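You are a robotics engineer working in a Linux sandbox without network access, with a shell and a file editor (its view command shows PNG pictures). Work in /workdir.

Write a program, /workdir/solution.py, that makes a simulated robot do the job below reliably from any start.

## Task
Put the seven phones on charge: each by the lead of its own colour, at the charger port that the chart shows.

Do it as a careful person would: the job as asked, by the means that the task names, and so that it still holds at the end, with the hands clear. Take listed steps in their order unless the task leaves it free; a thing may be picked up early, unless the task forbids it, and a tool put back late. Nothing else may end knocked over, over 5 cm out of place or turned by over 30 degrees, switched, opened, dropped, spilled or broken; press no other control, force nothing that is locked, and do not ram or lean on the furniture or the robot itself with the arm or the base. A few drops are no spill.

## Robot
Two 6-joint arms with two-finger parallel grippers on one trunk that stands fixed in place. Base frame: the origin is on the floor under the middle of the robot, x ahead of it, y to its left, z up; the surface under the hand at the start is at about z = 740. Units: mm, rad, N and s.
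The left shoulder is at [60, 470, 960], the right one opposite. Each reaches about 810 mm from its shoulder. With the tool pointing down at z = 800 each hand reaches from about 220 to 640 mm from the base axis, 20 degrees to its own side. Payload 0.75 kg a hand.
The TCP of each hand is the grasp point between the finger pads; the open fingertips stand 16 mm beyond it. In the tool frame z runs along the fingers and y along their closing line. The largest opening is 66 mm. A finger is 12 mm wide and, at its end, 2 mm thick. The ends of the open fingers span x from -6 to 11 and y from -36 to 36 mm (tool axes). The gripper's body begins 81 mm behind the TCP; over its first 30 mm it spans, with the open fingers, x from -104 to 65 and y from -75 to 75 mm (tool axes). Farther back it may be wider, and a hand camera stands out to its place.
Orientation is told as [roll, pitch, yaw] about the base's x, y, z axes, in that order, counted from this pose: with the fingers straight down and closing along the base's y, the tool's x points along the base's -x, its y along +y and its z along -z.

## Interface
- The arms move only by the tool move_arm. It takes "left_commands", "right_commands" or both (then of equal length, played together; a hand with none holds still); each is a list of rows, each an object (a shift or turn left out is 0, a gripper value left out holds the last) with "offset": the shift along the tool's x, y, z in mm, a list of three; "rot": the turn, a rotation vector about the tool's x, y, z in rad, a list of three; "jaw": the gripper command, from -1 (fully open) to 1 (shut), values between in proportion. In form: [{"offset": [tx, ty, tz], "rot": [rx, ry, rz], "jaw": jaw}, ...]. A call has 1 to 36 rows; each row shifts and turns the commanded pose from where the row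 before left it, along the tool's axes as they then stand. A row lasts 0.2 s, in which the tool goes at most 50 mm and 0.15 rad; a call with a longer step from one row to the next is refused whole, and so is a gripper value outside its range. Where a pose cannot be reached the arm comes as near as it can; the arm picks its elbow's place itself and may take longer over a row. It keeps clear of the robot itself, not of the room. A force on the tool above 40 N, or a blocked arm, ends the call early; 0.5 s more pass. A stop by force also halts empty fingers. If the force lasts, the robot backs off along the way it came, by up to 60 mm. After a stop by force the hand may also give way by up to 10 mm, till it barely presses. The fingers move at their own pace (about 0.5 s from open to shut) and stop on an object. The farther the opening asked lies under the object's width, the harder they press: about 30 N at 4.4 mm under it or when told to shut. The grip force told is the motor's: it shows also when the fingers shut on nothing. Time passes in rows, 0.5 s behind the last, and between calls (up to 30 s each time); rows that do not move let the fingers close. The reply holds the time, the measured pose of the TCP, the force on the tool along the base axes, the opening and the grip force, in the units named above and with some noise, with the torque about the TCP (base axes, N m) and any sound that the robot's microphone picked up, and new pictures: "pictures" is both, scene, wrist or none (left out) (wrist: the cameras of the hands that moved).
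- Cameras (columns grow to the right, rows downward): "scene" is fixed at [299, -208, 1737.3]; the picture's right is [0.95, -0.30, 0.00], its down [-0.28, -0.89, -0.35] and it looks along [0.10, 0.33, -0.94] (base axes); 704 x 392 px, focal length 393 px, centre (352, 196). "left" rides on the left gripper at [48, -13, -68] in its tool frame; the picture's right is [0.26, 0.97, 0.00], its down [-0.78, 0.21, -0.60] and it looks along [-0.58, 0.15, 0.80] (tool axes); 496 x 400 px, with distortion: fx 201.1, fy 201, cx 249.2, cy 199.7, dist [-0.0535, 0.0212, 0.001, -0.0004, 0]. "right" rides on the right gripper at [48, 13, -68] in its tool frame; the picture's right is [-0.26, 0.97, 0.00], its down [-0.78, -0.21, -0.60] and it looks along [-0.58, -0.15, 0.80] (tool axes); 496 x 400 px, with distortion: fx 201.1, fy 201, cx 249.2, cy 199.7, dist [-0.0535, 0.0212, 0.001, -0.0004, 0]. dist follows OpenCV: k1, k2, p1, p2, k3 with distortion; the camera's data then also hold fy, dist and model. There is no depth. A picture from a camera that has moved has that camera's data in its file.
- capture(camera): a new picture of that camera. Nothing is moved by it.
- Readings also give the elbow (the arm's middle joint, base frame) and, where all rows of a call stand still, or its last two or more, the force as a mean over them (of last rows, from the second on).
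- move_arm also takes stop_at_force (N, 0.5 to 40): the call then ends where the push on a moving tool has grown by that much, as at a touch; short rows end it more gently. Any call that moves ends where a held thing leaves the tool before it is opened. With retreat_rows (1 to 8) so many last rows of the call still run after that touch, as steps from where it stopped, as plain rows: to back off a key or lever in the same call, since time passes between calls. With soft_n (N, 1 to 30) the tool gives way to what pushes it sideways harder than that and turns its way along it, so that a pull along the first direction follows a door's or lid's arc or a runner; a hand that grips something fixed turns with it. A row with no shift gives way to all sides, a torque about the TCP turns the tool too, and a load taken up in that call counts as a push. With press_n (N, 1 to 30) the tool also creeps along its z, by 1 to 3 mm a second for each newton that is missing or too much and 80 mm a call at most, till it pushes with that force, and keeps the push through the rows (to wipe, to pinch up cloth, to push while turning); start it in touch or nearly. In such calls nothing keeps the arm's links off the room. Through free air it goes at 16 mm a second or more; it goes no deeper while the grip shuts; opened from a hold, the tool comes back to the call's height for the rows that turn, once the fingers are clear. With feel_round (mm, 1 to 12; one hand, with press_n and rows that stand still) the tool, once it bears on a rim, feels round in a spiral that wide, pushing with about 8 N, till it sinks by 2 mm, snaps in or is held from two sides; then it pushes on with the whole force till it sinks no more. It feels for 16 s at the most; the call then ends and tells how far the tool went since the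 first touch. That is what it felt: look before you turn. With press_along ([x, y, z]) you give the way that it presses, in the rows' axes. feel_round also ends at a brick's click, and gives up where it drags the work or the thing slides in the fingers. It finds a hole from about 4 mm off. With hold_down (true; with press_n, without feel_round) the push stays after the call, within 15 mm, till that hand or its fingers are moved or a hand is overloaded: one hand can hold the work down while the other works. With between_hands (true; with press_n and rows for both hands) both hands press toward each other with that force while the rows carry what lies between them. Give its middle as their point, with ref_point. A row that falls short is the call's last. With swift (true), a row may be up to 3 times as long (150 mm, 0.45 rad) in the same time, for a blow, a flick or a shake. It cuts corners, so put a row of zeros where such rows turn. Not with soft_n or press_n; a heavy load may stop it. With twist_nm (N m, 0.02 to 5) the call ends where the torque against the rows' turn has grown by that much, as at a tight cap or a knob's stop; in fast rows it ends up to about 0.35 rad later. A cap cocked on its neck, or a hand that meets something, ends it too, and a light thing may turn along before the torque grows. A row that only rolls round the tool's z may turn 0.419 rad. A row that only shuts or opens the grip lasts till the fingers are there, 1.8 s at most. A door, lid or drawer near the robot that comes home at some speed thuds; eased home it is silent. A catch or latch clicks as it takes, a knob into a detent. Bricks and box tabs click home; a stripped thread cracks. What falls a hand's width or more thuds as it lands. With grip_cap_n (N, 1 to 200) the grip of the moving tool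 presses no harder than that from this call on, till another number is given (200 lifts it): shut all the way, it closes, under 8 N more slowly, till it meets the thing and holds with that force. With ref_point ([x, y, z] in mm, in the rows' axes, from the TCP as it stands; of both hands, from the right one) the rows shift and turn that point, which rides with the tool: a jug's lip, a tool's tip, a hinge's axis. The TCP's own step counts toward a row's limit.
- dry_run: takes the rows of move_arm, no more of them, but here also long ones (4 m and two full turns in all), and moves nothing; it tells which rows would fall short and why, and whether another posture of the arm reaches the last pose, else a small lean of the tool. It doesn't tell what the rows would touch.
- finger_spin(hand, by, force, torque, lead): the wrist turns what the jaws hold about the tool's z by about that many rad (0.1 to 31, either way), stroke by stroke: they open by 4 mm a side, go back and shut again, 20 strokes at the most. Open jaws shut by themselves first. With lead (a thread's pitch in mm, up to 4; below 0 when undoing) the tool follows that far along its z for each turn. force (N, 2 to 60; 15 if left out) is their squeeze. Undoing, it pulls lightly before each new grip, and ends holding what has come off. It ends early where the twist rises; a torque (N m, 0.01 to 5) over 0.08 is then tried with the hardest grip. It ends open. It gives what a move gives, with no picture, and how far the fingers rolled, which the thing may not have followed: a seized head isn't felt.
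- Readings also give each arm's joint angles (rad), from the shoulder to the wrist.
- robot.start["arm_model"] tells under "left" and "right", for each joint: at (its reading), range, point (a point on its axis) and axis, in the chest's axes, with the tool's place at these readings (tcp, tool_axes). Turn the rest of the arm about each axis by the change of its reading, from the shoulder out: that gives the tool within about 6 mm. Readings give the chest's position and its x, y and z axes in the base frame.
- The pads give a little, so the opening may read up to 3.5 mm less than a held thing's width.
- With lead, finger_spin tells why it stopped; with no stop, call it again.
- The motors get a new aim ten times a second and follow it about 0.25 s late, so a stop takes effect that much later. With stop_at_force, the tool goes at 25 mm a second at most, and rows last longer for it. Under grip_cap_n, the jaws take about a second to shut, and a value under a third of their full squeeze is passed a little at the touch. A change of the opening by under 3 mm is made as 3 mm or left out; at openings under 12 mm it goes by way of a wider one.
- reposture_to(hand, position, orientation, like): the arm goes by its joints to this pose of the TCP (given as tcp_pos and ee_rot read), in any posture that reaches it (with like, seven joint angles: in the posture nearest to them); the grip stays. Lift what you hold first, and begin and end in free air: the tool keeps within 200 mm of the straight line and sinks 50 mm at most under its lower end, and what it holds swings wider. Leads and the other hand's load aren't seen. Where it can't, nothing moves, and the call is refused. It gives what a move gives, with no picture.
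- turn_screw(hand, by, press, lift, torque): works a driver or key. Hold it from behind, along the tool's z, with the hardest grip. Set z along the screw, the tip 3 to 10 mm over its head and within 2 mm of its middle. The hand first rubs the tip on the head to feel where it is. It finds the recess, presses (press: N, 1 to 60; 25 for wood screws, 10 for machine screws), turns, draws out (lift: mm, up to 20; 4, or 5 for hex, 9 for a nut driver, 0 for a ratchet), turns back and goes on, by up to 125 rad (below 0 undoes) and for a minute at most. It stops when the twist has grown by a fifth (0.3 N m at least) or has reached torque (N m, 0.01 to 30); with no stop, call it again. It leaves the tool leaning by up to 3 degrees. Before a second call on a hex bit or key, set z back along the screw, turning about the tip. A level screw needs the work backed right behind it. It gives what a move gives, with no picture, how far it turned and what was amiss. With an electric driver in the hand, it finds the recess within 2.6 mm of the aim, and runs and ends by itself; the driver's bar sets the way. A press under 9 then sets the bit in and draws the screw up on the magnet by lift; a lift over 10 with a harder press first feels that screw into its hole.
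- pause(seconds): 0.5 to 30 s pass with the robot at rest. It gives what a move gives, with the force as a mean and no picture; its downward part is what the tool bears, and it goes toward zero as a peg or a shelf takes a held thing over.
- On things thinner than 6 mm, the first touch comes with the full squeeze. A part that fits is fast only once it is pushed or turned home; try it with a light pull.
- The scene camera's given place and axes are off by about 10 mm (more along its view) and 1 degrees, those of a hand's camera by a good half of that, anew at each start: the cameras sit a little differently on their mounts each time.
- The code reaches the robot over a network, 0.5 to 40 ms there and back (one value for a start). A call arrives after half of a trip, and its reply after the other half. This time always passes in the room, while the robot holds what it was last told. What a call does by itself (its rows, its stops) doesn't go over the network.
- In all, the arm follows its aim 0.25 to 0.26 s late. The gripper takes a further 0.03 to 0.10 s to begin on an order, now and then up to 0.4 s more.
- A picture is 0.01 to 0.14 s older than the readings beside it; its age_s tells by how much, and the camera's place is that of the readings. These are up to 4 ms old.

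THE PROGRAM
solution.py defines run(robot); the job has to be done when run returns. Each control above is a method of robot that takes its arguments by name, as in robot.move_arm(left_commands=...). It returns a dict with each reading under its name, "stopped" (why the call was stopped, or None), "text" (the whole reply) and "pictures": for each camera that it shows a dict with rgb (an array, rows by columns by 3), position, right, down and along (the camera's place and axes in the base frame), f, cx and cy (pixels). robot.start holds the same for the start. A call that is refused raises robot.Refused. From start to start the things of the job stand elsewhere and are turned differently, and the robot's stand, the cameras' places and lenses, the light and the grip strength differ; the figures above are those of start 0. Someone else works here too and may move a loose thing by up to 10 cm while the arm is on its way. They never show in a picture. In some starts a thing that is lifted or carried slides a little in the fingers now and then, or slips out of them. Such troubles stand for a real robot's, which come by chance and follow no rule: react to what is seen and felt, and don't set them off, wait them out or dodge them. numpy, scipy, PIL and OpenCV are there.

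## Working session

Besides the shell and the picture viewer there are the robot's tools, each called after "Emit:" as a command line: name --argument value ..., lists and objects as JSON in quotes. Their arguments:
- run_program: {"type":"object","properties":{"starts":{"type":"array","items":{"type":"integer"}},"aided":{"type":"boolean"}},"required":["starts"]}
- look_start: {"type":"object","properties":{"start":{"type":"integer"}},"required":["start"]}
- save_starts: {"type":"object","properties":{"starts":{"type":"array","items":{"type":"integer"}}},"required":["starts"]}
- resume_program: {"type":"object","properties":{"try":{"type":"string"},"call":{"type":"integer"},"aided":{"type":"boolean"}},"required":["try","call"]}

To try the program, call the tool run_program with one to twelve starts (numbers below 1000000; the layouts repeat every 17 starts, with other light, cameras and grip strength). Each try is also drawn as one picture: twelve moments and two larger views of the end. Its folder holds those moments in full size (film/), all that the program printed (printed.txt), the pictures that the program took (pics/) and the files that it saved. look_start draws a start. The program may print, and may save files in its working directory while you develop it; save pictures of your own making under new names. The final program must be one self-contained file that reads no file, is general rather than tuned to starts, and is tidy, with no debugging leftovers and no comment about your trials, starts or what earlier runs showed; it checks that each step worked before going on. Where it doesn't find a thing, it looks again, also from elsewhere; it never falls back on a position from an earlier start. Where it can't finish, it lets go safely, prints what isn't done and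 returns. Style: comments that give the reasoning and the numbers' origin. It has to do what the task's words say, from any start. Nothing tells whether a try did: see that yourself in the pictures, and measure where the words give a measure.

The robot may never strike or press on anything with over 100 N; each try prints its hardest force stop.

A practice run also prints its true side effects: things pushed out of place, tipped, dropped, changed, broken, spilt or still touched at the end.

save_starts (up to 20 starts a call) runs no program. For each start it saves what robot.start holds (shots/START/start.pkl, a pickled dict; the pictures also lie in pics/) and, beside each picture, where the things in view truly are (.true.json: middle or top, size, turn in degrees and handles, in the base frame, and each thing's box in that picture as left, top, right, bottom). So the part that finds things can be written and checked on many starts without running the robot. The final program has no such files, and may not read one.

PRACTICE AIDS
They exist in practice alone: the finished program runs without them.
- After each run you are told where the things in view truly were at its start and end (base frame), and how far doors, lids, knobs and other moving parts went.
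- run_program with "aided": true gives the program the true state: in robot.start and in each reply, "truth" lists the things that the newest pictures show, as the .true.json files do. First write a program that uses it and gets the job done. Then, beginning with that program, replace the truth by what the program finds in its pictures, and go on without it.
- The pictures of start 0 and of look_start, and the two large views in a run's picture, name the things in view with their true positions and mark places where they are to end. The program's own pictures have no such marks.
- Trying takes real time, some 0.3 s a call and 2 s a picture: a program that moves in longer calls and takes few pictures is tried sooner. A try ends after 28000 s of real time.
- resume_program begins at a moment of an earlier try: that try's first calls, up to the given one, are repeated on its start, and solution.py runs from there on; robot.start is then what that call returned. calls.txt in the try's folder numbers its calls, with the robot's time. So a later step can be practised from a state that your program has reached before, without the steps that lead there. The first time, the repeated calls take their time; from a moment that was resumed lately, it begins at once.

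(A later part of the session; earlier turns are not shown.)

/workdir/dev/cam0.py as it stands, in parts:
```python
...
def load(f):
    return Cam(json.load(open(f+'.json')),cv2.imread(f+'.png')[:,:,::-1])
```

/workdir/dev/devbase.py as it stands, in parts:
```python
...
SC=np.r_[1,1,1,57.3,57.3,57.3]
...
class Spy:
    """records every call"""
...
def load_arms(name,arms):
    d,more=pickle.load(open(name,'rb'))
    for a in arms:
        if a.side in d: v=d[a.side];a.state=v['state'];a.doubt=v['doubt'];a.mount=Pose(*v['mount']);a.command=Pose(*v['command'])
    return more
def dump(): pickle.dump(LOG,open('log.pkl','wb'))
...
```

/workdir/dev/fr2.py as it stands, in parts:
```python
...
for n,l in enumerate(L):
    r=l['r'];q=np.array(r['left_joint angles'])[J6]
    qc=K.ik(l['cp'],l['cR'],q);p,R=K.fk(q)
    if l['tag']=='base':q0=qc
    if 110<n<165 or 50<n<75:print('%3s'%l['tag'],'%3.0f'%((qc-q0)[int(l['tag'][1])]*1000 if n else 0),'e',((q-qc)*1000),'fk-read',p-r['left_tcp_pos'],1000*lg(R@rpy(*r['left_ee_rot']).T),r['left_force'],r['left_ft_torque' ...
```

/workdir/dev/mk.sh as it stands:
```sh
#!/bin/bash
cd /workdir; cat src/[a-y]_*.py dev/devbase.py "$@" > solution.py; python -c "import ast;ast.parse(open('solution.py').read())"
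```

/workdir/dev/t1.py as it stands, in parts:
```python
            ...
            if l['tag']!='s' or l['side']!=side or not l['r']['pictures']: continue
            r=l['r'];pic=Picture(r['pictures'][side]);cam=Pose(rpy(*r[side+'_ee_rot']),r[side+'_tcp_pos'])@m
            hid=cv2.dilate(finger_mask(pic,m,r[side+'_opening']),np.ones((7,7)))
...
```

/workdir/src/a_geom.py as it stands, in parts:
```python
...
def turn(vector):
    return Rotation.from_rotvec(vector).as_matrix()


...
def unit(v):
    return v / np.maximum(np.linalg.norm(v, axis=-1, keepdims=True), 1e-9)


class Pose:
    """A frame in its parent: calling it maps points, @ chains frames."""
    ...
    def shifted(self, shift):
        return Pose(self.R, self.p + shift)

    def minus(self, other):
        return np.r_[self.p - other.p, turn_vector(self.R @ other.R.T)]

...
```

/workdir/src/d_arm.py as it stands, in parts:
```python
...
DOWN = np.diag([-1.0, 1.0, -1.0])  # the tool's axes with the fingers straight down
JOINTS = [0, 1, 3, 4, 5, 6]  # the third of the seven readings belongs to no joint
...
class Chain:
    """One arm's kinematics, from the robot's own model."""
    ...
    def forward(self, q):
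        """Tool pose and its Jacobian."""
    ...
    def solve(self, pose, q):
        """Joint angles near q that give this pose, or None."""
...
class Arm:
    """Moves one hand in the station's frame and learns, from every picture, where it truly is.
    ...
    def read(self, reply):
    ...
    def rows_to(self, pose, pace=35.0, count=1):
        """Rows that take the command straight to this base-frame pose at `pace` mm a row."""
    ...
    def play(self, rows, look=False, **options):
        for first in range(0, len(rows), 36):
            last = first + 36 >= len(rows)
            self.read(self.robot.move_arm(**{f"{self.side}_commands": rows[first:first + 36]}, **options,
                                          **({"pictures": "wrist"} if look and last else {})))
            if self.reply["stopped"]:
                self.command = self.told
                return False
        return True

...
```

Emit:
resume_program --try "008_start8" --call 30 --aided true

```text
start 8: the program ran to its end; ended at 61 s after 2 calls; force stops 0; side effects: ch yellow lead a is still touched; picture: runs/010_start8/film.png
truly, at the start (base frame, mm): red lead middle [250.0, 216.0, 742.0]; wide red plug middle [326.0, 295.0, 744.0], turned -56.0 degrees; narrow red plug middle [350.0, 256.0, 744.0], turned -56.0 degrees; white lead middle [345.0, 347.0, 742.0]; wide white plug middle [452.0, 372.0, 744.0], turned -89.0 degrees; narrow white plug middle [451.0, 326.0, 744.0], turned -89.0 degrees; green lead middle [278.0, 82.0, 742.0]; wide green plug middle [380.0, 123.0, 744.0], turned -80.0 degrees; narrow green plug middle [385.0, 78.0, 744.0], turned -80.0 degrees; yellow lead middle [357.0, 119.0, 743.0]; wide yellow plug middle [463.0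, 148.0, 744.0], turned -88.0 degrees; narrow yellow plug middle [463.0, 102.0, 744.0], turned -88.0 degrees; blue lead middle [284.0, -134.0, 742.0]; wide blue plug middle [382.0, -85.0, 744.0], turned -76.0 degrees; narrow blue plug middle [391.0, -130.0, 744.0], turned -76.0 degrees; purple lead middle [288.0, -60.0, 742.0]
truly, at the end (base frame, mm): red lead middle [250.0, 216.0, 742.0]; wide red plug middle [326.0, 295.0, 744.0], turned -56.0 degrees; white lead middle [345.0, 347.0, 742.0]; wide white plug middle [452.0, 372.0, 744.0], turned -89.0 degrees; narrow white plug middle [451.0, 326.0, 744.0], turned -89.0 degrees; green lead middle [278.0, 82.0, 742.0]; wide green plug middle [380.0, 123.0, 744.0], turned -80.0 degrees; narrow green plug middle [385.0, 78.0, 744.0], turned -80.0 degrees; yellow lead middle [373.0, 123.0, 748.0]; wide yellow plug middle [492.0, 130.0, 750.0], turned -92.0 degrees; narrow yellow plug middle [465.0, 102.0, 744.0], turned -83.0 degrees; blue lead middle [284.0, -134.0, 742.0]; wide blue plug middle [382.0, -85.0, 744.0], turned -76.0 degrees; narrow blue plug middle [391.0, -130.0, 744.0], turned -76.0 degrees; purple lead middle [288.0, -60.0, 742.0]; wide purple plug middle [369.0, 15.0, 744.0], turned -59.0 degrees
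start 41.4 tip [-2.79 -0.96  0.55] [-0.5 -0.2  0.1] cmd-told [-5.7 -2.6 -3.1  0.3  0.7 -0.5] F [ 0.3 -0.4  0.6] [] ([489.0, 136.0, 761.0], -88.0, 90)
feel 59.4 tip [ 5.34 -8.68 -8.78] [-2.7  1.1 -3.7] cmd-told [-14.5   2.3   5.3   2.8  -0.5   3.3] F [-6.4 -7.6 -0.1] ['the left tool went since the first touch: [5.4, -0.2, -3.7]'] ([492.0, 129.0, 750.0], -92.0, 79)
rest 60.7 tip [ 5.34 -8.68 -8.78] [-2.7  1.1 -3.7] cmd-told [-14.5   2.1   5.4   2.8  -0.5   3.3] F [-7.3 -5.8  0.7] [] ([492.0, 130.0, 750.0], -92.0, 79)
```

```bash
cd /workdir; cat > dev/lib.py <<'E'
import pickle,glob,time,sys
exec(''.join(open(f).read() for f in sorted(glob.glob('/workdir/src/[a-y]_*.py'))))
exec(open('/workdir/dev/devbase.py').read())
def told(r,s): return Pose(Rotation.from_euler('xyz',r[s+'_ee_rot']).as_matrix()@DOWN,r[s+'_tcp_pos'])
def replay(logs,start,s,cmd=None):
    "yields log entry, commanded pose"
    cmd=cmd or told(start,s)
    for l in logs:
        for row in l['args'].get(s+'_commands',[]): cmd=cmd@Pose(turn(row.get('rot',[0,0,0])),row.get('offset',[0,0,0]))
        if s+'_commands' in l['args']:
            if l['r']['stopped']: cmd=told(l['r'],s)
            yield l,cmd
E
cat > dev/t4.py <<'E'
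exec(open('dev/lib.py').read())
np.set_printoptions(precision=1)
st=pickle.load(open('shots/8/start.pkl','rb'));ch=Chain(st,'left')
logs=pickle.load(open('runs/008_start8/log.pkl','rb'))+pickle.load(open('runs/009_start8/log.pkl','rb'))
qp=None;D=[]
for l,cmd in replay(logs,st,'left'):
    r=l['r'];q0=np.array(r['left_joint angles'])[JOINTS];q=ch.solve(told(r,'left'),q0);qc=ch.solve(cmd,q);J=ch.forward(q)[1]
    tau=J.T@np.r_[np.array(r['left_force'])/1000,r['left_ft_torque']]
    if qp is not None: print(l['n'],'dqc',(qc-qcp)*1e3,'dq',(q-qp)*1e3,'qc-q',(qc-q)*1e3,'tau',np.round(tau*10,1))
    qp,qcp=q,qc;D.append(np.r_[qc-q,tau])
print(q,J,sep='\n');D=np.array(D)[8:-1]
for j in range(6): print(j,np.polyfit(D[:,j],D[:,6+j],1).round(2).tolist(),np.corrcoef(D[:,j],D[:,6+j])[0,1].round(3))
E
python dev/t4.py
```

```text
3 dqc [ 0.  0. -0. -0.  0.  0.] dq [ 0.4  2.   3.8 -3.  -4.3 -3. ] qc-q [-4.9  2.4  9.2 -5.9  3.5 -1.7] tau [  0.5 -10.3 -14.2   0.9  -3.7   0.7]
4 dqc [  785.2   -99.6    79.  -1009.   -553.7  1469.1] dq [  779.3  -102.7    98.6 -1018.8  -547.5  1469.3] qc-q [  1.1   5.5 -10.4   4.   -2.8  -1.8] tau [-7.5 -3.3 17.5  2.8 10.2 -0.7]
5 dqc [-151.2   74.6  -72.9  261.5  -60.1 -306.3] dq [-148.2   71.9  -67.5  252.4  -64.7 -291.5] qc-q [ -1.9   8.2 -15.7  13.1   1.8 -16.6] tau [ 0.1  2.9 20.1  4.   9.6  0.5]
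6 dqc [-160.3   34.4    8.7  160.9  -80.2 -256.1] dq [-157.7   35.6   -5.2  166.6  -77.6 -258.6] qc-q [ -4.4   7.   -1.8   7.4  -0.8 -14.1] tau [ 3.  -5.5  3.4  1.1  3.1  0.4]
7 dqc [ -74.3 -143.2  296.1  244.4 -258.8 -565.6] dq [ -72.7 -125.5  287.5  234.6 -260.9 -559.1] qc-q [ -6.  -10.7   6.9  17.2   1.4 -20.6] tau [  6.1   9.5 -13.    0.8  -7.8   0.4]
8 dqc [ 368.5  321.6 -475.6 -452.3  536.7 1201.1] dq [ 357.1  305.6 -458.7 -448.7  535.8 1183.6] qc-q [  5.4   5.3 -10.1  13.6   2.4  -3.2] tau [-8.   5.5 24.9  2.7 13.9 -1.3]
9 dqc [-113.2  -80.1  240.2 -175.7 -318.   -96.9] dq [-104.2  -59.6  223.7 -174.8 -312.5  -81. ] qc-q [ -3.7 -15.2   6.4  12.7  -3.1 -19.1] tau [ 10.9  10.8 -14.2   0.4 -11.7   1.1]
10 dqc [ 47.   50.2 -92.3  56.1  63.2  -8.7] dq [ 38.8  26.  -72.1  52.1  58.3  -9.1] qc-q [  4.6   9.1 -13.8  16.7   1.8 -18.7] tau [-8.5 -0.8 20.1  2.8 11.3  0.2]
11 dqc [  -0.4   82.2   -0.  -102.2  -47.1  122.7] dq [  0.8  82.8  -4.4 -89.3 -48.7  98.5] qc-q [ 3.4  8.4 -9.4  3.7  3.4  5.6] tau [-3.3  1.4 19.2  3.2  9.3 -0.1]
12 dqc [  3.7  15.8 -10.9  -6.2  -1.1  17.5] dq [  0.4  16.3 -10.6 -10.1  -0.4  18. ] qc-q [ 6.7  7.9 -9.7  7.6  2.7  5. ] tau [-7.5 -1.9 17.2  1.8  9.7 -0.5]
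13 dqc [ 1.8 -2.   0.   3.3 -0.3 -1. ] dq [ 0.6  2.4 -7.1  2.9  4.5 -0.6] qc-q [ 7.8  3.5 -2.6  8.  -2.1  4.7] tau [-4.8 -2.  19.8  2.3 10.  -0.9]
14 dqc [ 1.8 -1.9  4.9  2.6 -3.2 -1.3] dq [ 0.5 -0.   1.2 -5.2 -1.   7. ] qc-q [ 9.2  1.7  1.1 15.9 -4.3 -3.6] tau [-2.9 -1.6  7.5  0.6  4.  -0.7]
15 dqc [ 1.9 -1.8  4.8  2.6 -3.1 -3.3] dq [ 1.6 -0.8  0.3 10.9 -4.  -3.9] qc-q [ 9.5  0.6  5.6  7.6 -3.5 -2.9] tau [-2.9 -2.2  2.5  0.8  2.7  0.8]
16 dqc [ -0.8  27.7   1.8 -39.4 -17.   45.7] dq [  1.4  23.6  -0.5 -38.4 -13.3  38. ] qc-q [ 7.3  4.7  7.9  6.6 -7.2  4.8] tau [ -7.5 -13.9  -5.4  -2.5   4.1  -0.5]
17 dqc [ 0.6  5.5  0.5 -7.5  3.   6.2] dq [-0.5  4.3  1.5 -9.3 -1.3  8.4] qc-q [ 8.4  5.9  6.9  8.3 -2.9  2.6] tau [ -1.4 -13.6  -3.6  -1.8   1.9  -0.9]
18 dqc [-1.6  0.5  0.6  3.6  1.2 -3.2] dq [ 0.9  0.5  0.5 -6.4  1.6  8.4] qc-q [ 5.9  5.8  7.  18.4 -3.3 -9. ] tau [  0.6 -18.4 -12.6  -2.5   0.1   0.4]
19 dqc [-1.6 -1.5  0.6  5.5  1.4 -8.1] dq [0. 0. 0. 0. 0. 0.] qc-q [  4.3   4.3   7.6  23.9  -1.9 -17.1] tau [ -1.7 -17.1 -10.1  -2.2   1.2   0.3]
20 dqc [-1.6 -1.5  0.6  5.5  1.5 -8. ] dq [ -0.9  -0.3  -1.1   9.8   1.3 -11.5] qc-q [  3.6   3.1   9.3  19.6  -1.7 -13.7] tau [ -5.9 -18.4 -13.   -2.6   0.4   1.3]
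21 dqc [ 0. -0.  0. -0.  0.  0.] dq [ 0.  0. -0.  0.  0. -0.] qc-q [  3.6   3.1   9.3  19.6  -1.7 -13.7] tau [  6.9 -31.7 -24.9  -3.8  -3.5   0.7]
22 dqc [  -3.6 -123.7   -3.3  129.1   65.9 -164. ] dq [  -1.1 -102.2   -0.2  133.4   65.9 -169.5] qc-q [  1.1 -18.4   6.2  15.3  -1.7  -8.2] tau [  3.7   6.8 -18.6  -3.2 -11.2  -0.4]
23 dqc [-39.5 116.1 -77.1 -51.2 -60.7   6.5] dq [-34.7  93.4 -66.9 -46.7 -54.2   8.1] qc-q [-3.8  4.2 -4.1 10.8 -8.2 -9.8] tau [-3.3  0.1 18.7  2.9  9.9  0.1]
24 dqc [-3.8  6.1 -4.4  7.2 -7.3 -6.2] dq [ -2.7   2.9   0.1   5.1 -11.2  -0.3] qc-q [ -4.9   7.4  -8.7  12.9  -4.3 -15.7] tau [-2.   0.1 18.4  3.4  9.1  0.6]
25 dqc [-0.8  3.1 -4.3  0.4  2.7 -2.1] dq [ -4.9   2.6  -3.6   6.8  -2.6 -11.2] qc-q [-0.9  7.9 -9.4  6.5  1.  -6.6] tau [-0.5 -1.8 21.   4.7 10.4  1.1]
26 dqc [ 3.1 -0.9 -0.3  0.4  4.6 -0. ] dq [ 0.7  1.5 -5.1  6.6  7.1 -5.7] qc-q [ 1.6  5.5 -4.6  0.4 -1.5 -0.9] tau [-3.8  4.2 22.9  3.9  9.9  0.5]
27 dqc [ 3.1 -1.   2.8 -6.7 -0.5  8. ] dq [-0.   0.3 -0.7  0.4  0.2 -0.5] qc-q [ 4.6  4.1 -1.1 -6.7 -2.2  7.7] tau [-8.5 -0.1 17.7  2.3 10.   0.1]
28 dqc [ 3.1 -1.   2.7 -6.6 -0.5  8. ] dq [  0.4   0.3   0.5 -23.5   0.   20.7] qc-q [ 7.3  2.9  1.1 10.1 -2.7 -5. ] tau [-3.3 -7.2  4.6 -0.6  4.4 -0.9]
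29 dqc [ 2.9 -0.8  2.5 14.  -0.  -9.7] dq [ 0.4 -0.2 -0.3 10.  -2.8 -2.6] qc-q [  9.9   2.3   3.9  14.    0.  -12.1] tau [-2.6 -8.  -6.1 -1.2  0.6  0.3]
30 dqc [-0.  0. -0.  0.  0. -0.] dq [ 0.5  0.1  0.3 -0.5  0.   0.9] qc-q [  9.4   2.2   3.6  14.5  -0.  -13. ] tau [-2.8 -4.9 -7.3 -1.  -0.9  0.6]
1 dqc [ -6.7   6.1 -13.    8.4   0.7 -15.6] dq [  0.2   1.2   1.1   4.4  -2.4 -11.8] qc-q [  2.4   7.1 -10.4  18.5   3.1 -16.8] tau [-7.9  6.4 22.   3.2 10.   0.2]
2 dqc [ -6.6   6.2 -13.2   8.6   0.8 -15.7] dq [ -0.9   7.9 -17.3  17.4   6.3 -21.2] qc-q [ -3.3   5.4  -6.3   9.6  -2.4 -11.4] tau [-5.4  3.9 24.2  4.2 11.1  0.6]
3 dqc [ -6.5   6.3 -13.4   8.7   1.  -15.8] dq [ -0.6   4.7  -7.6   7.2   0.8 -12. ] qc-q [ -9.3   7.  -12.   11.1  -2.2 -15.1] tau [ 2.4  0.1 26.4  5.3 11.1  0.4]
4 dqc [ -6.5   6.4 -13.5   8.8   1.1 -15.8] dq [ -0.4   6.8 -10.   16.8   2.3 -20.1] qc-q [-15.4   6.6 -15.6   3.1  -3.4 -10.8] tau [ 8.6 11.9 45.6  9.3 15.6  0.2]
5 dqc [ -6.4   6.5 -13.7   9.    1.3 -15.9] dq [  0.8   9.5 -11.4  11.4   1.7 -13.2] qc-q [-22.5   3.5 -18.    0.7  -3.8 -13.5] tau [20.2  9.6 49.2 11.5 15.5  0.1]
6 dqc [ -6.3   6.6 -13.9   9.1   1.5 -15.9] dq [  1.2   6.1  -8.5  11.6   3.8 -14.1] qc-q [-30.    4.  -23.5  -1.9  -6.1 -15.3] tau [20.6 10.5 58.3 13.3 19.5  0.2]
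7 dqc [ -6.2   6.7 -14.1   9.2   1.6 -16. ] dq [  0.3   8.8  -9.9  14.    1.8 -16.4] qc-q [-36.5   1.9 -27.7  -6.7  -6.3 -14.9] tau [27.2 19.3 68.2 16.  21.5  0.2]
8 dqc [ -6.2   6.8 -14.4   9.3   1.8 -16. ] dq [  1.1   8.3 -10.3  10.7   4.7 -13.2] qc-q [-43.8   0.4 -31.8  -8.1  -9.2 -17.8] tau [26.6 22.6 77.5 18.1 25.5  0.5]
9 dqc [ -6.1   6.9 -14.6   9.4   1.9 -16.1] dq [ -0.3   9.3 -11.5  14.5   3.4 -19.5] qc-q [-49.6  -2.  -34.9 -13.2 -10.7 -14.3] tau [30.4 29.2 84.9 20.  27.4  0.6]
10 dqc [ -6.    7.  -14.8   9.5   2.1 -16.1] dq [ -0.5   6.3 -11.1  15.1   7.8 -15.2] qc-q [-55.1  -1.3 -38.6 -18.8 -16.4 -15.2] tau [31.7 24.  94.1 22.2 33.2  0.7]
11 dqc [ -5.9   7.1 -15.    9.6   2.3 -16.1] dq [ -0.2   5.7 -11.6  10.6   6.9 -15.7] qc-q [-60.8   0.2 -42.1 -19.8 -21.  -15.6] tau [ 43.6  20.2 101.7  25.2  36.8   0.7]
12 dqc [60.5  2.6 33.2 28.9 27.5  1.9] dq [ -0.3   2.7  -8.9   9.1   6.5 -13.8] qc-q [0. 0. 0. 0. 0. 0.] tau [ -0.1 -16.4  -5.7  -1.    0.7  -0. ]
[ 0.8  0.8  1.6 -0.8  0.6  1.4]
[[-336.5 -136.1 -256.3  -96.6  -25.5    0. ]
 [-414.2  148.9  280.5  -14.4  198.     0. ]
 [  -0.  -527.8 -279.3  -56.9   -7.     0. ]
 [   0.     0.7    0.7   -0.5    0.9   -0.5]
 [   0.     0.7    0.7    0.5    0.1   -0. ]
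 [  -1.     0.     0.     0.7    0.5    0.9]]
0 [-64.74, -0.03] -0.955
1 [-78.81, 0.35] -0.284
2 [-222.98, 0.54] -0.981
3 [-62.4, 0.89] -0.879
4 [-141.87, 0.47] -0.701
5 [-4.05, -0.01] -0.575
```

```bash
cd /workdir; cat > dev/e2.py <<'E'
def run(robot):
    robot=Spy(robot);L=Arm(robot,'left');R=Arm(robot,'right')
    m=load_arms('/workdir/runs/008_start8/arms.pkl',[L,R])
    home=L.command.shifted([-50,0,40])
    for d in (X,-Y,Z,-Z):
        L.play(L.rows_to(home.shifted(-30*d)));L.play(L.rows_to(home,10)+[{}]*3)
        for k in range(24): L.play(L.rows_to(L.command.shifted(.3*d))+[{}]*3)
    for pace in (30,10,3,1):
        for k in range(5):
            L.play(L.rows_to(home.shifted([-30-k*1.3,0,0])));L.play(L.rows_to(home,pace)+[{}]*3)
    dump()
E
dev/mk.sh dev/e2.py
```

```text
(no output)
```

Emit:
resume_program --try "008_start8" --call 30 --aided true

```text
start 8: the program ran to its end; ended at 271 s after 146 calls; force stops 0; side effects: ch yellow lead a is still touched; picture: runs/011_start8/film.png
truly, at the start (base frame, mm): red lead middle [250.0, 216.0, 742.0]; wide red plug middle [326.0, 295.0, 744.0], turned -56.0 degrees; narrow red plug middle [350.0, 256.0, 744.0], turned -56.0 degrees; white lead middle [345.0, 347.0, 742.0]; wide white plug middle [452.0, 372.0, 744.0], turned -89.0 degrees; narrow white plug middle [451.0, 326.0, 744.0], turned -89.0 degrees; green lead middle [278.0, 82.0, 742.0]; wide green plug middle [380.0, 123.0, 744.0], turned -80.0 degrees; narrow green plug middle [385.0, 78.0, 744.0], turned -80.0 degrees; yellow lead middle [357.0, 119.0, 743.0]; wide yellow plug middle [463.0, 148.0, 744.0], turned -88.0 degrees; narrow yellow plug middle [463.0, 102.0, 744.0], turned -88.0 degrees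; blue lead middle [284.0, -134.0, 742.0]; wide blue plug middle [382.0, -85.0, 744.0], turned -76.0 degrees; narrow blue plug middle [391.0, -130.0, 744.0], turned -76.0 degrees; purple lead middle [288.0, -60.0, 742.0]
truly, at the end (base frame, mm): red lead middle [250.0, 216.0, 742.0]; wide red plug middle [326.0, 295.0, 744.0], turned -56.0 degrees; narrow red plug middle [350.0, 256.0, 744.0], turned -56.0 degrees; white lead middle [345.0, 347.0, 742.0]; wide white plug middle [452.0, 372.0, 744.0], turned -89.0 degrees; narrow white plug middle [451.0, 326.0, 744.0], turned -89.0 degrees; green lead middle [278.0, 81.0, 742.0]; yellow lead middle [318.0, 122.0, 761.0]; wide yellow plug middle [427.0, 133.0, 802.0], turned -89.0 degrees; narrow yellow plug middle [417.0, 99.0, 744.0], turned -87.0 degrees; blue lead middle [284.0, -134.0, 742.0]; wide blue plug middle [382.0, -85.0, 744.0], turned -76.0 degrees; narrow blue plug middle [391.0, -130.0, 744.0], turned -76.0 degrees; purple lead middle [288.0, -60.0, 742.0]; wide purple plug middle [369.0, 15.0, 744.0], turned -59.0 degrees; narrow purple plug middle [391.0, -26.0, 744.0], turned -59.0 degrees
```

```bash
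cd /workdir; cat > dev/t4.py <<'E'
exec(open('dev/lib.py').read())
np.set_printoptions(precision=1)
st=pickle.load(open('shots/8/start.pkl','rb'));ch=Chain(st,'left')
logs=pickle.load(open('runs/008_start8/log.pkl','rb'));n0=len(logs);logs+=pickle.load(open('runs/011_start8/log.pkl','rb'))
qp=None;D=[]
f=lambda v,w=5:' '.join('%*.1f'%(w,x) for x in v)
for i,(l,cmd) in enumerate(replay(logs,st,'left')):
    r=l['r'];q0=np.array(r['left_joint angles'])[JOINTS];q=ch.solve(told(r,'left'),q0);qc=ch.solve(cmd,q);J=ch.forward(q)[1]
    tau=J.T@np.r_[np.array(r['left_force'])/1000,r['left_ft_torque']]
    if i>=n0-1 and (l['n']<53 or l['n']>104 and l['n']%2==0): print('%3d'%l['n'],'e',f((told(r,'left').minus(cmd)*SC),4),'| qc-q',f((qc-q)*1e3),'| tau',f(tau*10,3))
    qp,qcp=q,qc
E
python dev/t4.py
```

```text
  1 e  4.8  1.2 -5.2  0.6 -0.4 -0.2 | qc-q   7.7 -19.6   8.6  22.7   3.0  -8.9 | tau 7.0 9.0 -15.5 -3.4 -11.4 -1.2
  2 e -0.5  2.4  1.2  0.1 -0.5 -0.0 | qc-q  -0.8   7.2 -13.4  22.9   2.1 -21.5 | tau -4.4 -0.3 18.7 3.6 10.2 0.7
  3 e -0.5  1.6  1.1  0.1 -0.5 -0.0 | qc-q  -2.0   5.5 -10.6  21.6   0.8 -20.8 | tau -1.5 2.0 21.6 4.7 9.7 0.7
  4 e -0.5  1.5  1.2 -0.0 -0.5 -0.1 | qc-q  -1.4   6.6 -12.0  22.5   4.0 -20.5 | tau -5.0 0.5 18.9 3.1 9.5 0.2
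  5 e -0.7  1.4  1.2 -0.0 -0.5 -0.1 | qc-q  -1.9   6.6 -12.2  22.6   3.7 -21.0 | tau -2.3 -4.8 15.7 3.1 8.8 0.5
  6 e -0.8  1.4  1.2 -0.0 -0.5 -0.1 | qc-q  -2.1   6.8 -12.5  22.7   3.7 -21.3 | tau -8.5 4.2 19.9 3.3 10.0 0.6
  7 e -0.9  1.3  1.2 -0.0 -0.5 -0.1 | qc-q  -2.5   6.7 -12.4  22.6   3.5 -21.5 | tau -2.8 2.4 21.0 4.2 9.4 0.5
  8 e -1.1  1.2  1.2 -0.0 -0.5 -0.1 | qc-q  -3.0   6.8 -12.6  22.7   3.3 -22.1 | tau 0.9 -1.1 16.5 4.1 7.0 0.5
  9 e -0.8  1.5  1.2  0.1 -0.5 -0.0 | qc-q  -2.7   6.0 -11.0  21.5   0.5 -21.4 | tau -4.3 -0.4 19.9 4.0 10.7 0.9
 10 e -0.7  0.7  1.3 -0.0 -0.4 -0.1 | qc-q  -2.4   5.5  -8.4  16.1   1.5 -15.8 | tau -4.5 1.2 21.8 3.8 10.2 0.4
 11 e -0.7  0.5  1.4 -0.0 -0.5 -0.0 | qc-q  -3.5   5.1  -8.2  19.6   0.3 -20.5 | tau -5.4 -1.2 17.3 3.1 8.9 0.6
 12 e -0.6  0.7  1.3 -0.0 -0.5 -0.1 | qc-q  -2.9   5.3  -9.1  20.5   1.6 -20.1 | tau -1.5 3.4 20.4 3.7 8.9 0.0
 13 e -0.7  0.6  1.4 -0.0 -0.5 -0.1 | qc-q  -3.2   5.5  -9.0  20.1   1.3 -20.0 | tau -3.2 0.6 16.5 3.2 8.0 0.5
 14 e -0.8  0.6  1.5 -0.0 -0.5 -0.1 | qc-q  -3.4   5.8  -9.2  20.0   1.1 -20.0 | tau -5.8 1.2 18.6 3.3 9.6 0.5
 15 e -0.8  0.8  1.4 -0.0 -0.4 -0.2 | qc-q  -2.1   6.4  -9.8  16.8   3.0 -14.6 | tau -4.7 3.9 24.8 4.2 11.2 0.1
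 16 e -0.8  0.7  1.5 -0.0 -0.5 -0.1 | qc-q  -3.3   6.0  -9.6  20.2   1.3 -20.1 | tau -4.8 4.4 22.4 4.3 10.1 0.6
 17 e -0.8  0.6  1.5 -0.0 -0.5 -0.2 | qc-q  -3.1   6.3 -10.0  20.6   2.6 -18.7 | tau -5.1 1.8 20.2 3.3 10.0 0.2
 18 e -0.7  0.7  1.5  0.1 -0.5 -0.1 | qc-q  -3.3   5.5  -8.7  19.7   0.1 -17.9 | tau 2.0 -1.6 17.7 4.1 8.2 0.5
 19 e -0.6  0.7  1.2  0.1 -0.5 -0.1 | qc-q  -3.1   4.7  -8.5  20.4   0.7 -18.6 | tau -4.4 1.0 21.7 4.2 10.9 0.6
 20 e -0.5  0.8  1.2  0.1 -0.5 -0.1 | qc-q  -2.8   4.8  -8.6  20.5   0.9 -18.4 | tau -6.6 0.6 19.4 3.0 10.9 0.3
 21 e -0.6  0.9  1.3  0.1 -0.5 -0.1 | qc-q  -2.8   5.3  -9.2  20.5   0.9 -18.5 | tau -1.6 -5.0 14.7 3.0 8.9 0.6
 22 e -0.5  1.0  1.4  0.1 -0.5 -0.1 | qc-q  -2.5   5.6  -9.3  20.3   1.0 -17.9 | tau -0.4 0.4 17.5 3.9 8.1 0.6
 23 e -0.4  1.0  1.2  0.1 -0.5 -0.1 | qc-q  -2.3   5.0  -9.0  20.8   1.3 -18.3 | tau -4.6 3.4 21.4 4.0 10.4 0.7
 24 e -0.3  1.0  1.2  0.1 -0.5 -0.1 | qc-q  -2.1   4.9  -8.8  20.6   1.4 -18.0 | tau -2.9 -1.7 15.7 2.8 8.5 0.3
 25 e -0.4  0.9  1.6  0.1 -0.5 -0.1 | qc-q  -2.4   5.7  -8.6  19.5   0.5 -16.8 | tau -9.5 -2.5 16.6 2.0 11.3 0.5
 26 e -0.4  1.0  1.5  0.1 -0.5 -0.2 | qc-q  -2.0   6.1  -9.8  20.5   2.4 -16.0 | tau -5.8 0.3 19.8 3.6 10.7 0.6
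 27 e  1.9 -1.0 -4.7  0.5 -0.1 -0.2 | qc-q  -0.6 -18.4  10.5  13.9  -1.7  -7.4 | tau 8.2 3.0 -22.1 -2.9 -12.1 0.1
 28 e  3.6  5.1  1.0  0.1 -0.4  0.6 | qc-q  10.3   3.5  -5.5  13.2  -1.2 -11.5 | tau -9.9 4.7 20.1 3.1 10.4 0.6
 29 e  3.7  5.1  1.1  0.2 -0.5  0.7 | qc-q   9.3   3.0  -5.0  16.3  -3.3 -15.8 | tau -2.9 1.9 19.0 3.9 8.5 0.6
 30 e  3.5  5.2  1.2  0.2 -0.5  0.7 | qc-q   9.1   3.7  -5.9  16.5  -3.3 -16.2 | tau -6.4 -2.4 14.4 2.2 8.5 0.3
 31 e  3.6  5.3  1.3  0.2 -0.5  0.7 | qc-q   9.4   3.9  -6.0  16.3  -3.3 -15.7 | tau -12.0 4.3 20.8 2.8 11.1 0.6
 32 e  4.0  4.6  1.1  0.2 -0.4  0.7 | qc-q   9.8   1.7  -1.6  10.6  -4.3  -9.6 | tau -6.9 0.3 18.2 3.5 9.8 0.8
 33 e  4.1  4.6  1.2  0.2 -0.4  0.7 | qc-q   9.7   1.8  -1.7  12.4  -4.4 -11.3 | tau -7.7 -0.3 17.7 2.9 9.6 0.6
 34 e  4.1  4.7  1.3  0.2 -0.4  0.7 | qc-q   9.8   2.2  -2.1  12.3  -4.4 -11.1 | tau -8.6 2.3 21.6 3.2 10.9 0.3
 35 e  4.4  4.9  1.2  0.1 -0.4  0.7 | qc-q  11.3   2.7  -3.5  13.6  -1.0 -11.3 | tau -9.3 4.1 19.7 3.1 9.5 0.7
 36 e  4.3  5.1  1.2  0.2 -0.4  0.7 | qc-q  10.8   2.4  -3.0  13.1  -3.4 -11.2 | tau -8.9 4.4 24.8 3.7 12.0 0.3
 37 e  4.4  5.1  1.3  0.1 -0.4  0.7 | qc-q  11.5   3.3  -4.2  13.7  -0.8 -11.2 | tau -10.5 -0.8 19.1 2.5 10.9 0.4
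 38 e  4.3  5.1  1.4  0.2 -0.4  0.7 | qc-q  10.8   2.9  -3.0  12.5  -3.7 -10.5 | tau -12.5 0.5 17.1 1.9 10.2 0.5
 39 e  4.3  5.2  1.4  0.2 -0.4  0.7 | qc-q  10.9   3.1  -3.4  12.7  -3.5 -10.7 | tau -11.4 0.5 24.2 3.4 13.4 0.4
 40 e  3.9  5.1  1.7  0.2 -0.4  0.6 | qc-q  10.3   4.6  -4.8  12.8  -2.8  -9.6 | tau -10.5 2.9 22.7 3.2 11.9 0.4
 41 e  3.9  5.2  1.7  0.2 -0.5  0.7 | qc-q   9.8   4.3  -4.9  14.6  -4.0 -13.2 | tau -9.7 6.9 25.5 4.3 11.8 0.7
 42 e  4.0  5.2  1.7  0.2 -0.5  0.7 | qc-q  10.0   4.2  -4.6  14.5  -4.0 -12.9 | tau -7.6 1.9 22.9 3.4 11.3 0.3
 43 e  4.2  5.2  1.6  0.2 -0.5  0.7 | qc-q  10.4   3.7  -4.1  14.5  -3.8 -12.6 | tau -9.7 0.7 22.9 3.1 12.5 0.2
 44 e  4.0  5.7  0.3  0.3 -0.4  0.7 | qc-q  11.1   1.6  -5.1  14.4  -2.1 -11.6 | tau -12.0 0.7 21.4 3.4 12.4 0.9
 45 e  4.4  4.8  1.3  0.2 -0.5  0.7 | qc-q  10.2   2.0  -2.2  14.3  -4.0 -12.5 | tau -3.2 3.4 23.7 4.2 10.4 0.2
 46 e  4.1  4.6  1.4  0.2 -0.4  0.6 | qc-q   9.9   2.7  -2.6  12.4  -3.2  -9.4 | tau -3.9 4.3 22.5 3.9 9.7 0.1
 47 e  4.2  4.6  1.6  0.2 -0.4  0.6 | qc-q  10.1   3.0  -2.3  11.8  -3.5  -8.4 | tau -12.5 0.4 17.5 1.9 10.7 0.5
 48 e  4.1  4.6  1.2  0.2 -0.4  0.6 | qc-q  10.2   2.3  -2.2  10.8  -2.9  -7.8 | tau -9.9 1.0 21.8 3.3 11.9 0.6
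 49 e  4.4  4.9  1.1  0.2 -0.4  0.6 | qc-q  10.9   2.2  -3.0  13.4  -2.1  -9.7 | tau -4.1 1.0 19.3 3.8 9.5 0.5
 50 e  4.4  5.0  0.9  0.2 -0.4  0.6 | qc-q  11.0   1.9  -3.4  14.1  -1.5 -10.5 | tau -13.1 4.6 22.9 2.9 12.1 0.6
 51 e  4.5  5.1  1.0  0.2 -0.4  0.6 | qc-q  11.4   2.2  -3.5  13.9  -1.5 -10.0 | tau -10.5 2.7 19.4 2.5 10.6 0.4
 52 e  4.5  5.3  0.7  0.1 -0.4  0.6 | qc-q  12.3   2.3  -4.6  13.4   0.7  -9.3 | tau -12.3 -0.4 19.5 2.4 11.6 0.6
106 e  1.2  2.0  1.5  0.2 -0.4  0.2 | qc-q   1.6   3.2  -2.6  10.0  -5.2  -8.3 | tau -4.3 -1.1 18.4 3.5 10.1 0.7
108 e  0.4  1.4  1.0  0.2 -0.4  0.0 | qc-q  -0.2   2.9  -4.3  12.4  -2.7  -9.4 | tau -9.7 0.3 22.4 3.6 13.1 0.8
110 e  1.3  1.8 -0.2  0.2 -0.4  0.1 | qc-q   1.8  -0.9  -2.8  14.8  -1.3 -12.3 | tau -6.4 1.7 20.9 3.6 11.3 0.5
112 e  1.8  1.3  0.4  0.3 -0.4  0.2 | qc-q   1.8  -1.5   1.2  11.0  -4.5  -7.7 | tau -5.3 5.4 24.0 4.5 11.4 0.6
114 e  1.1  2.3  0.5  0.2 -0.4  0.2 | qc-q   1.9   1.5  -4.1  13.5  -3.0 -12.4 | tau -4.5 -0.5 21.7 4.2 11.4 0.7
116 e  0.8  0.9  1.5  0.2 -0.4  0.0 | qc-q  -0.2   2.5  -1.3   9.6  -4.4  -5.8 | tau -4.3 8.6 24.9 4.8 10.2 0.4
118 e  0.7  1.4  1.4  0.2 -0.4  0.1 | qc-q   0.2   3.2  -3.0  10.7  -4.0  -7.7 | tau -3.2 3.5 22.6 4.8 10.4 0.9
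120 e  0.8  1.4  1.5  0.3 -0.4  0.0 | qc-q   0.3   3.1  -2.4  10.1  -4.8  -6.1 | tau -0.7 2.6 22.7 5.1 10.1 0.6
122 e  1.0  1.2  1.2  0.2 -0.4  0.1 | qc-q   0.5   1.9  -1.5  10.4  -4.0  -7.2 | tau -6.5 4.1 22.3 3.9 11.0 0.6
124 e  0.4  1.1  1.0  0.2 -0.4  0.1 | qc-q  -0.8   2.1  -2.8  11.5  -4.0  -9.7 | tau -0.7 2.1 21.8 4.7 9.9 0.7
126 e  0.2  0.2  0.6  0.2 -0.4  0.1 | qc-q  -2.5  -0.2  -0.2  11.0  -5.1 -10.6 | tau -6.1 3.5 23.5 4.6 11.5 0.9
128 e  0.4 -0.4  1.9  0.2 -0.4 -0.0 | qc-q  -2.5   2.0   1.6   6.9  -6.2  -4.6 | tau -2.9 -3.0 17.1 3.2 9.7 0.5
130 e  0.5 -0.6  1.6  0.2 -0.4  0.1 | qc-q  -3.1   0.2   3.7   6.4  -8.2  -5.3 | tau -1.8 -0.7 17.1 3.4 8.7 0.6
132 e  0.4 -1.3  2.2  0.2 -0.4  0.1 | qc-q  -4.6   0.4   5.6   5.7 -10.5  -5.1 | tau -6.9 3.3 24.0 4.4 12.0 0.7
134 e  0.6 -2.2  2.2  0.3 -0.4  0.1 | qc-q  -5.8  -2.0  10.1   3.2 -13.5  -3.1 | tau -3.8 5.0 24.6 5.0 11.0 0.6
136 e -1.1 -1.7  2.1  0.2 -0.4  0.0 | qc-q  -8.0   1.7   2.6   7.2 -10.7  -9.1 | tau -6.6 3.0 22.7 3.3 11.8 -0.0
138 e -1.9 -1.3  3.0  0.2 -0.4  0.1 | qc-q  -8.8   5.4   0.2   4.1 -12.4  -7.5 | tau -3.6 1.2 21.1 4.4 10.7 0.7
140 e -4.0  0.2  3.4  0.3 -0.4 -0.0 | qc-q -11.1  12.0 -11.2  10.6 -10.6 -15.2 | tau -5.2 4.4 21.4 4.0 10.1 0.6
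142 e -5.5  0.6  2.7  0.3 -0.4  0.0 | qc-q -13.5  12.8 -15.6  12.4 -10.5 -20.2 | tau -5.3 1.0 18.7 3.7 10.0 0.8
144 e  1.0  1.3 -3.2  0.7 -0.1  0.2 | qc-q  -0.3 -11.8   5.3   7.6  -8.9  -5.3 | tau 2.7 6.4 -17.8 -3.6 -11.3 -0.5
146 e -6.4  0.2  3.7  0.3 -0.4 -0.0 | qc-q -15.6  16.0 -17.0  10.4 -11.8 -19.5 | tau -1.4 1.1 17.3 4.1 8.1 0.8
```

```bash
cd /workdir; cat > dev/t4.py <<'E'
exec(open('dev/lib.py').read())
np.set_printoptions(precision=1)
st=pickle.load(open('shots/8/start.pkl','rb'));ch=Chain(st,'left')
logs=pickle.load(open('runs/008_start8/log.pkl','rb'));n0=len(logs);logs+=pickle.load(open('runs/011_start8/log.pkl','rb'))
for do,dr in ((9,9),(1,9),(1,3),(1,2),(2,3),(0,9)):
    cmd=told(st,'left');E=[]
    for l in logs:
        for row in l['args'].get('left_commands',[]): cmd=cmd@Pose(turn(np.round(row.get('rot',[0,0,0]),dr)),np.round(row.get('offset',[0,0,0]),do))
        E.append(told(l['r'],'left').minus(cmd)*SC)
    E=np.array(E)[n0:];k=[i for i in range(104,146) if abs(logs[n0+i]['r']['left_tcp_pos'][0]-logs[n0+105]['r']['left_tcp_pos'][0])<12]
    print(do,dr,'home',E[k].mean(0),E[k].std(0).round(2).tolist(),[E[a+6:a+26,:3].std(0).round(2).tolist() for a in (0,26,52,78)])
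print(open('runs/011_start8/calls.txt').read()[-300:])
E
python dev/t4.py; ls runs/011_start8
```

```text
9 9 home [-0.8  0.4  1.8  0.2 -0.4  0.1] [2.69, 1.21, 1.07, 0.03, 0.02, 0.07] [[0.19, 0.25, 0.13], [0.19, 0.28, 0.34], [0.19, 0.57, 0.25], [0.18, 0.23, 0.68]]
1 9 home [-1.   1.2  1.4  0.2 -0.4  0.1] [0.53, 0.48, 0.46, 0.03, 0.02, 0.07] [[0.21, 0.26, 0.15], [0.18, 0.28, 0.34], [0.22, 0.59, 0.39], [0.16, 0.22, 0.42]]
1 3 home [-1.   1.3  1.3  0.4 -0.4  0. ] [0.53, 0.48, 0.46, 0.03, 0.02, 0.07] [[0.21, 0.26, 0.15], [0.18, 0.28, 0.34], [0.22, 0.58, 0.39], [0.16, 0.22, 0.42]]
1 2 home [-1.7  1.7  3.  -0.8 -1.3 -3.4] [0.58, 0.43, 0.47, 0.03, 0.02, 0.07] [[0.21, 0.32, 0.16], [0.2, 0.28, 0.33], [0.25, 0.62, 0.38], [0.14, 0.19, 0.42]]
2 3 home [-0.7  0.7  1.5  0.4 -0.4  0. ] [2.65, 1.18, 1.1, 0.03, 0.02, 0.07] [[0.21, 0.25, 0.13], [0.19, 0.28, 0.36], [0.19, 0.58, 0.25], [0.18, 0.22, 0.7]]
0 9 home [ -2.1 -11.7  19.5   0.2  -0.4   0.1] [24.48, 6.29, 28.9, 0.03, 0.02, 0.07] [[1.9, 0.25, 0.13], [0.19, 1.73, 0.34], [0.19, 0.57, 1.8], [0.18, 0.23, 2.34]]
e_arm
163 223.6 s move_arm
164 227.2 s move_arm
165 227.9 s move_arm
166 235.1 s move_arm
167 235.8 s move_arm
168 243.4 s move_arm
169 244.1 s move_arm
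170 251.9 s move_arm
171 252.6 s move_arm
172 260.4 s move_arm
173 261.1 s move_arm
174 262.1 s move_arm
175 269.8 s move_arm
176 270.9 s move_arm

calls.txt
film
film.png
log.pkl
pics
printed.txt
solution.py
```

```bash
cd /workdir
python - <<'E'
import cv2,numpy as np
def crop(f,x,y,w=80,h=80,s=6):
    im=cv2.imread(f)[::-1,::-1];return cv2.resize(im[y-h//2:y+h//2,x-w//2:x+w//2],None,fx=s,fy=s,interpolation=cv2.INTER_CUBIC)
d='runs/008_start8/pics/'
A=[crop(d+'014_left.png',235,262),crop(d+'020_left.png',230,235),crop(d+'037_left.png',252,225),crop(d+'037_left.png',332,322)]
d='runs/007_start10/pics/'
B=[crop(d+'008_right.png',285,235),crop(d+'008_right.png',170,130),crop('runs/007_start14/pics/010_right.png',190,270),crop('runs/007_start2/pics/010_right.png',70,240)]
cv2.imwrite('v/a.png',np.vstack([np.hstack(A),np.hstack(B)]))
E
```

```text
(no output)
```

View /workdir/v/a.png

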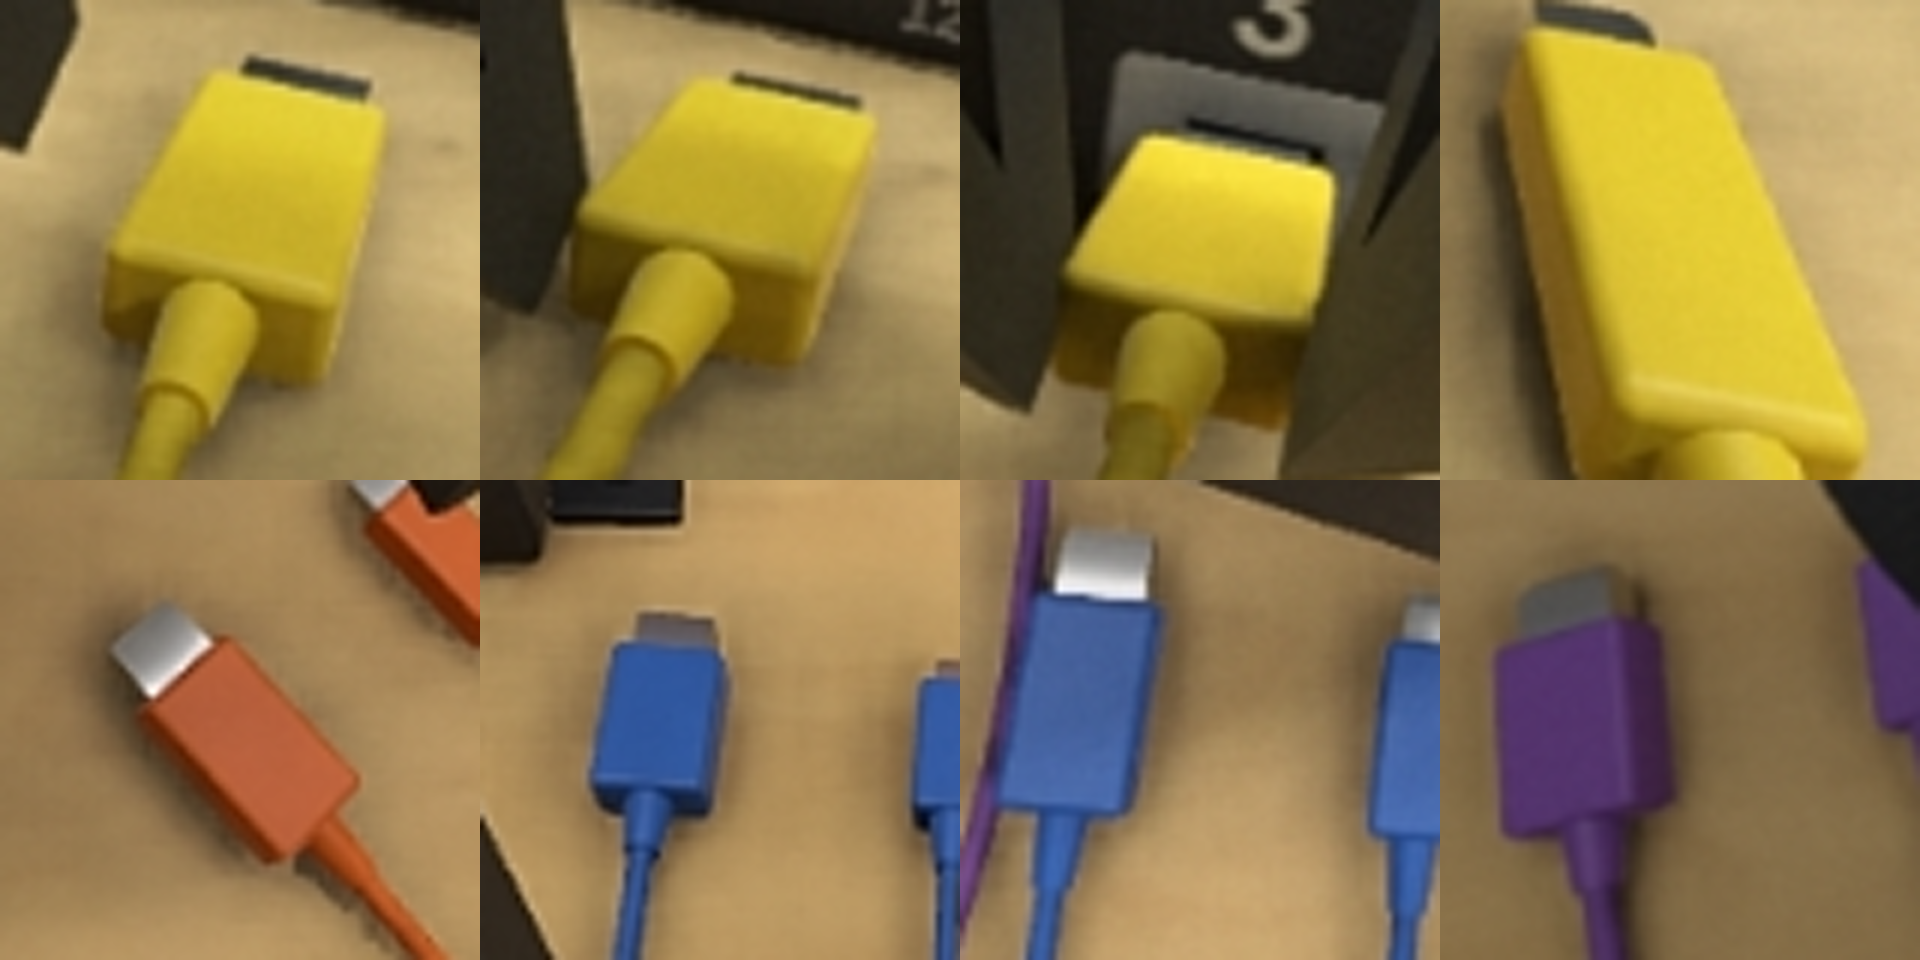

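```bash
cd /workdir; cat > dev/t5.py <<'E'
exec(open('dev/lib.py').read())
import json
D={};TB=[]
for s in range(17):
    for side in ('left','right','scene'):
        im=cv2.imread(f'shots/{s}/pics/000_{side}.png')[:,:,::-1].astype(float)
        px=im.reshape(-1,3);m=(px[:,0]>px[:,1]*1.08)&(px[:,1]>px[:,2]*1.2)&(px[:,2]>40)&(px[:,0]<250);tb=np.median(px[m],0);TB.append(tb)
        for t in json.load(open(f'shots/{s}/pics/000_{side}.true.json'))['things']:
            if 'plug' in t['name'] and 'box' in t and side!='scene':
                b=t['box'];c=im[(b[1]+b[3])//2,(b[0]+b[2])//2]
                loc=im[max(0,b[1]-15):b[3]+15,max(0,b[0]-15):b[2]+15].reshape(-1,3);loc=np.median(loc,0)
                if c.max()>60 and (b[2]-b[0])>8 and loc[0]>60: D.setdefault(t['name'].split()[1],[]).append(np.r_[c/tb*[200,165,110]*tb[1]/loc[1]])
TB=np.array(TB);print(TB.min(0),TB.max(0),(TB/TB[:,1:2]).mean(0),(TB/TB[:,1:2]).std(0))
for k,v in D.items():
    v=np.array(v);u=unit(v);print(k,len(v),np.median(v,0),np.percentile(v,10,0),np.percentile(v,90,0),np.percentile(np.degrees(np.arccos(np.clip(u@unit(np.median(v,0)),0,1))),[50,80,90]))
E
python dev/t5.py
```

```text
Traceback (most recent call last):
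  File "/workdir/dev/t5.py", line 10, in <module>
    b=t['box'];c=im[(b[1]+b[3])//2,(b[0]+b[2])//2]
                 ~~^^^^^^^^^^^^^^^^^^^^^^^^^^^^^^^
IndexError: index 498 is out of bounds for axis 1 with size 496
```

```bash
cd /workdir; sed -i "s/and side!='scene':/and side!='scene' and min(t['box'])>0 and t['box'][2]<495 and t['box'][3]<399:/" dev/t5.py; python dev/t5.py
```

```text
[112.  90.  56.] [214. 180. 122.] [1.21 1.   0.65] [0.03 0.   0.03]
red 36 [200.3   67.03  63.81] [189.01  59.06  53.2 ] [232.91  86.07  84.16] [2.15 4.21 4.95]
white 27 [237.45 237.66 236.99] [231.01 229.36 228.72] [252.07 252.87 251.13] [0.31 0.48 0.64]
green 48 [ 80.28 155.76  91.9 ] [ 71.91 138.83  82.23] [ 94.81 169.34 108.43] [1.96 3.58 4.1 ]
yellow 58 [226.43 193.5   68.88] [217.06 184.87  45.08] [241.01 203.83  89.42] [3.55 4.18 4.57]
blue 40 [ 71.4  111.04 194.55] [ 61.6  103.68 187.34] [ 90.95 124.99 201.1 ] [2.16 3.66 4.44]
purple 6 [135.09  92.62 174.21] [130.72  88.31 171.23] [143.2   95.13 182.58] [1.   1.12 1.16]
```

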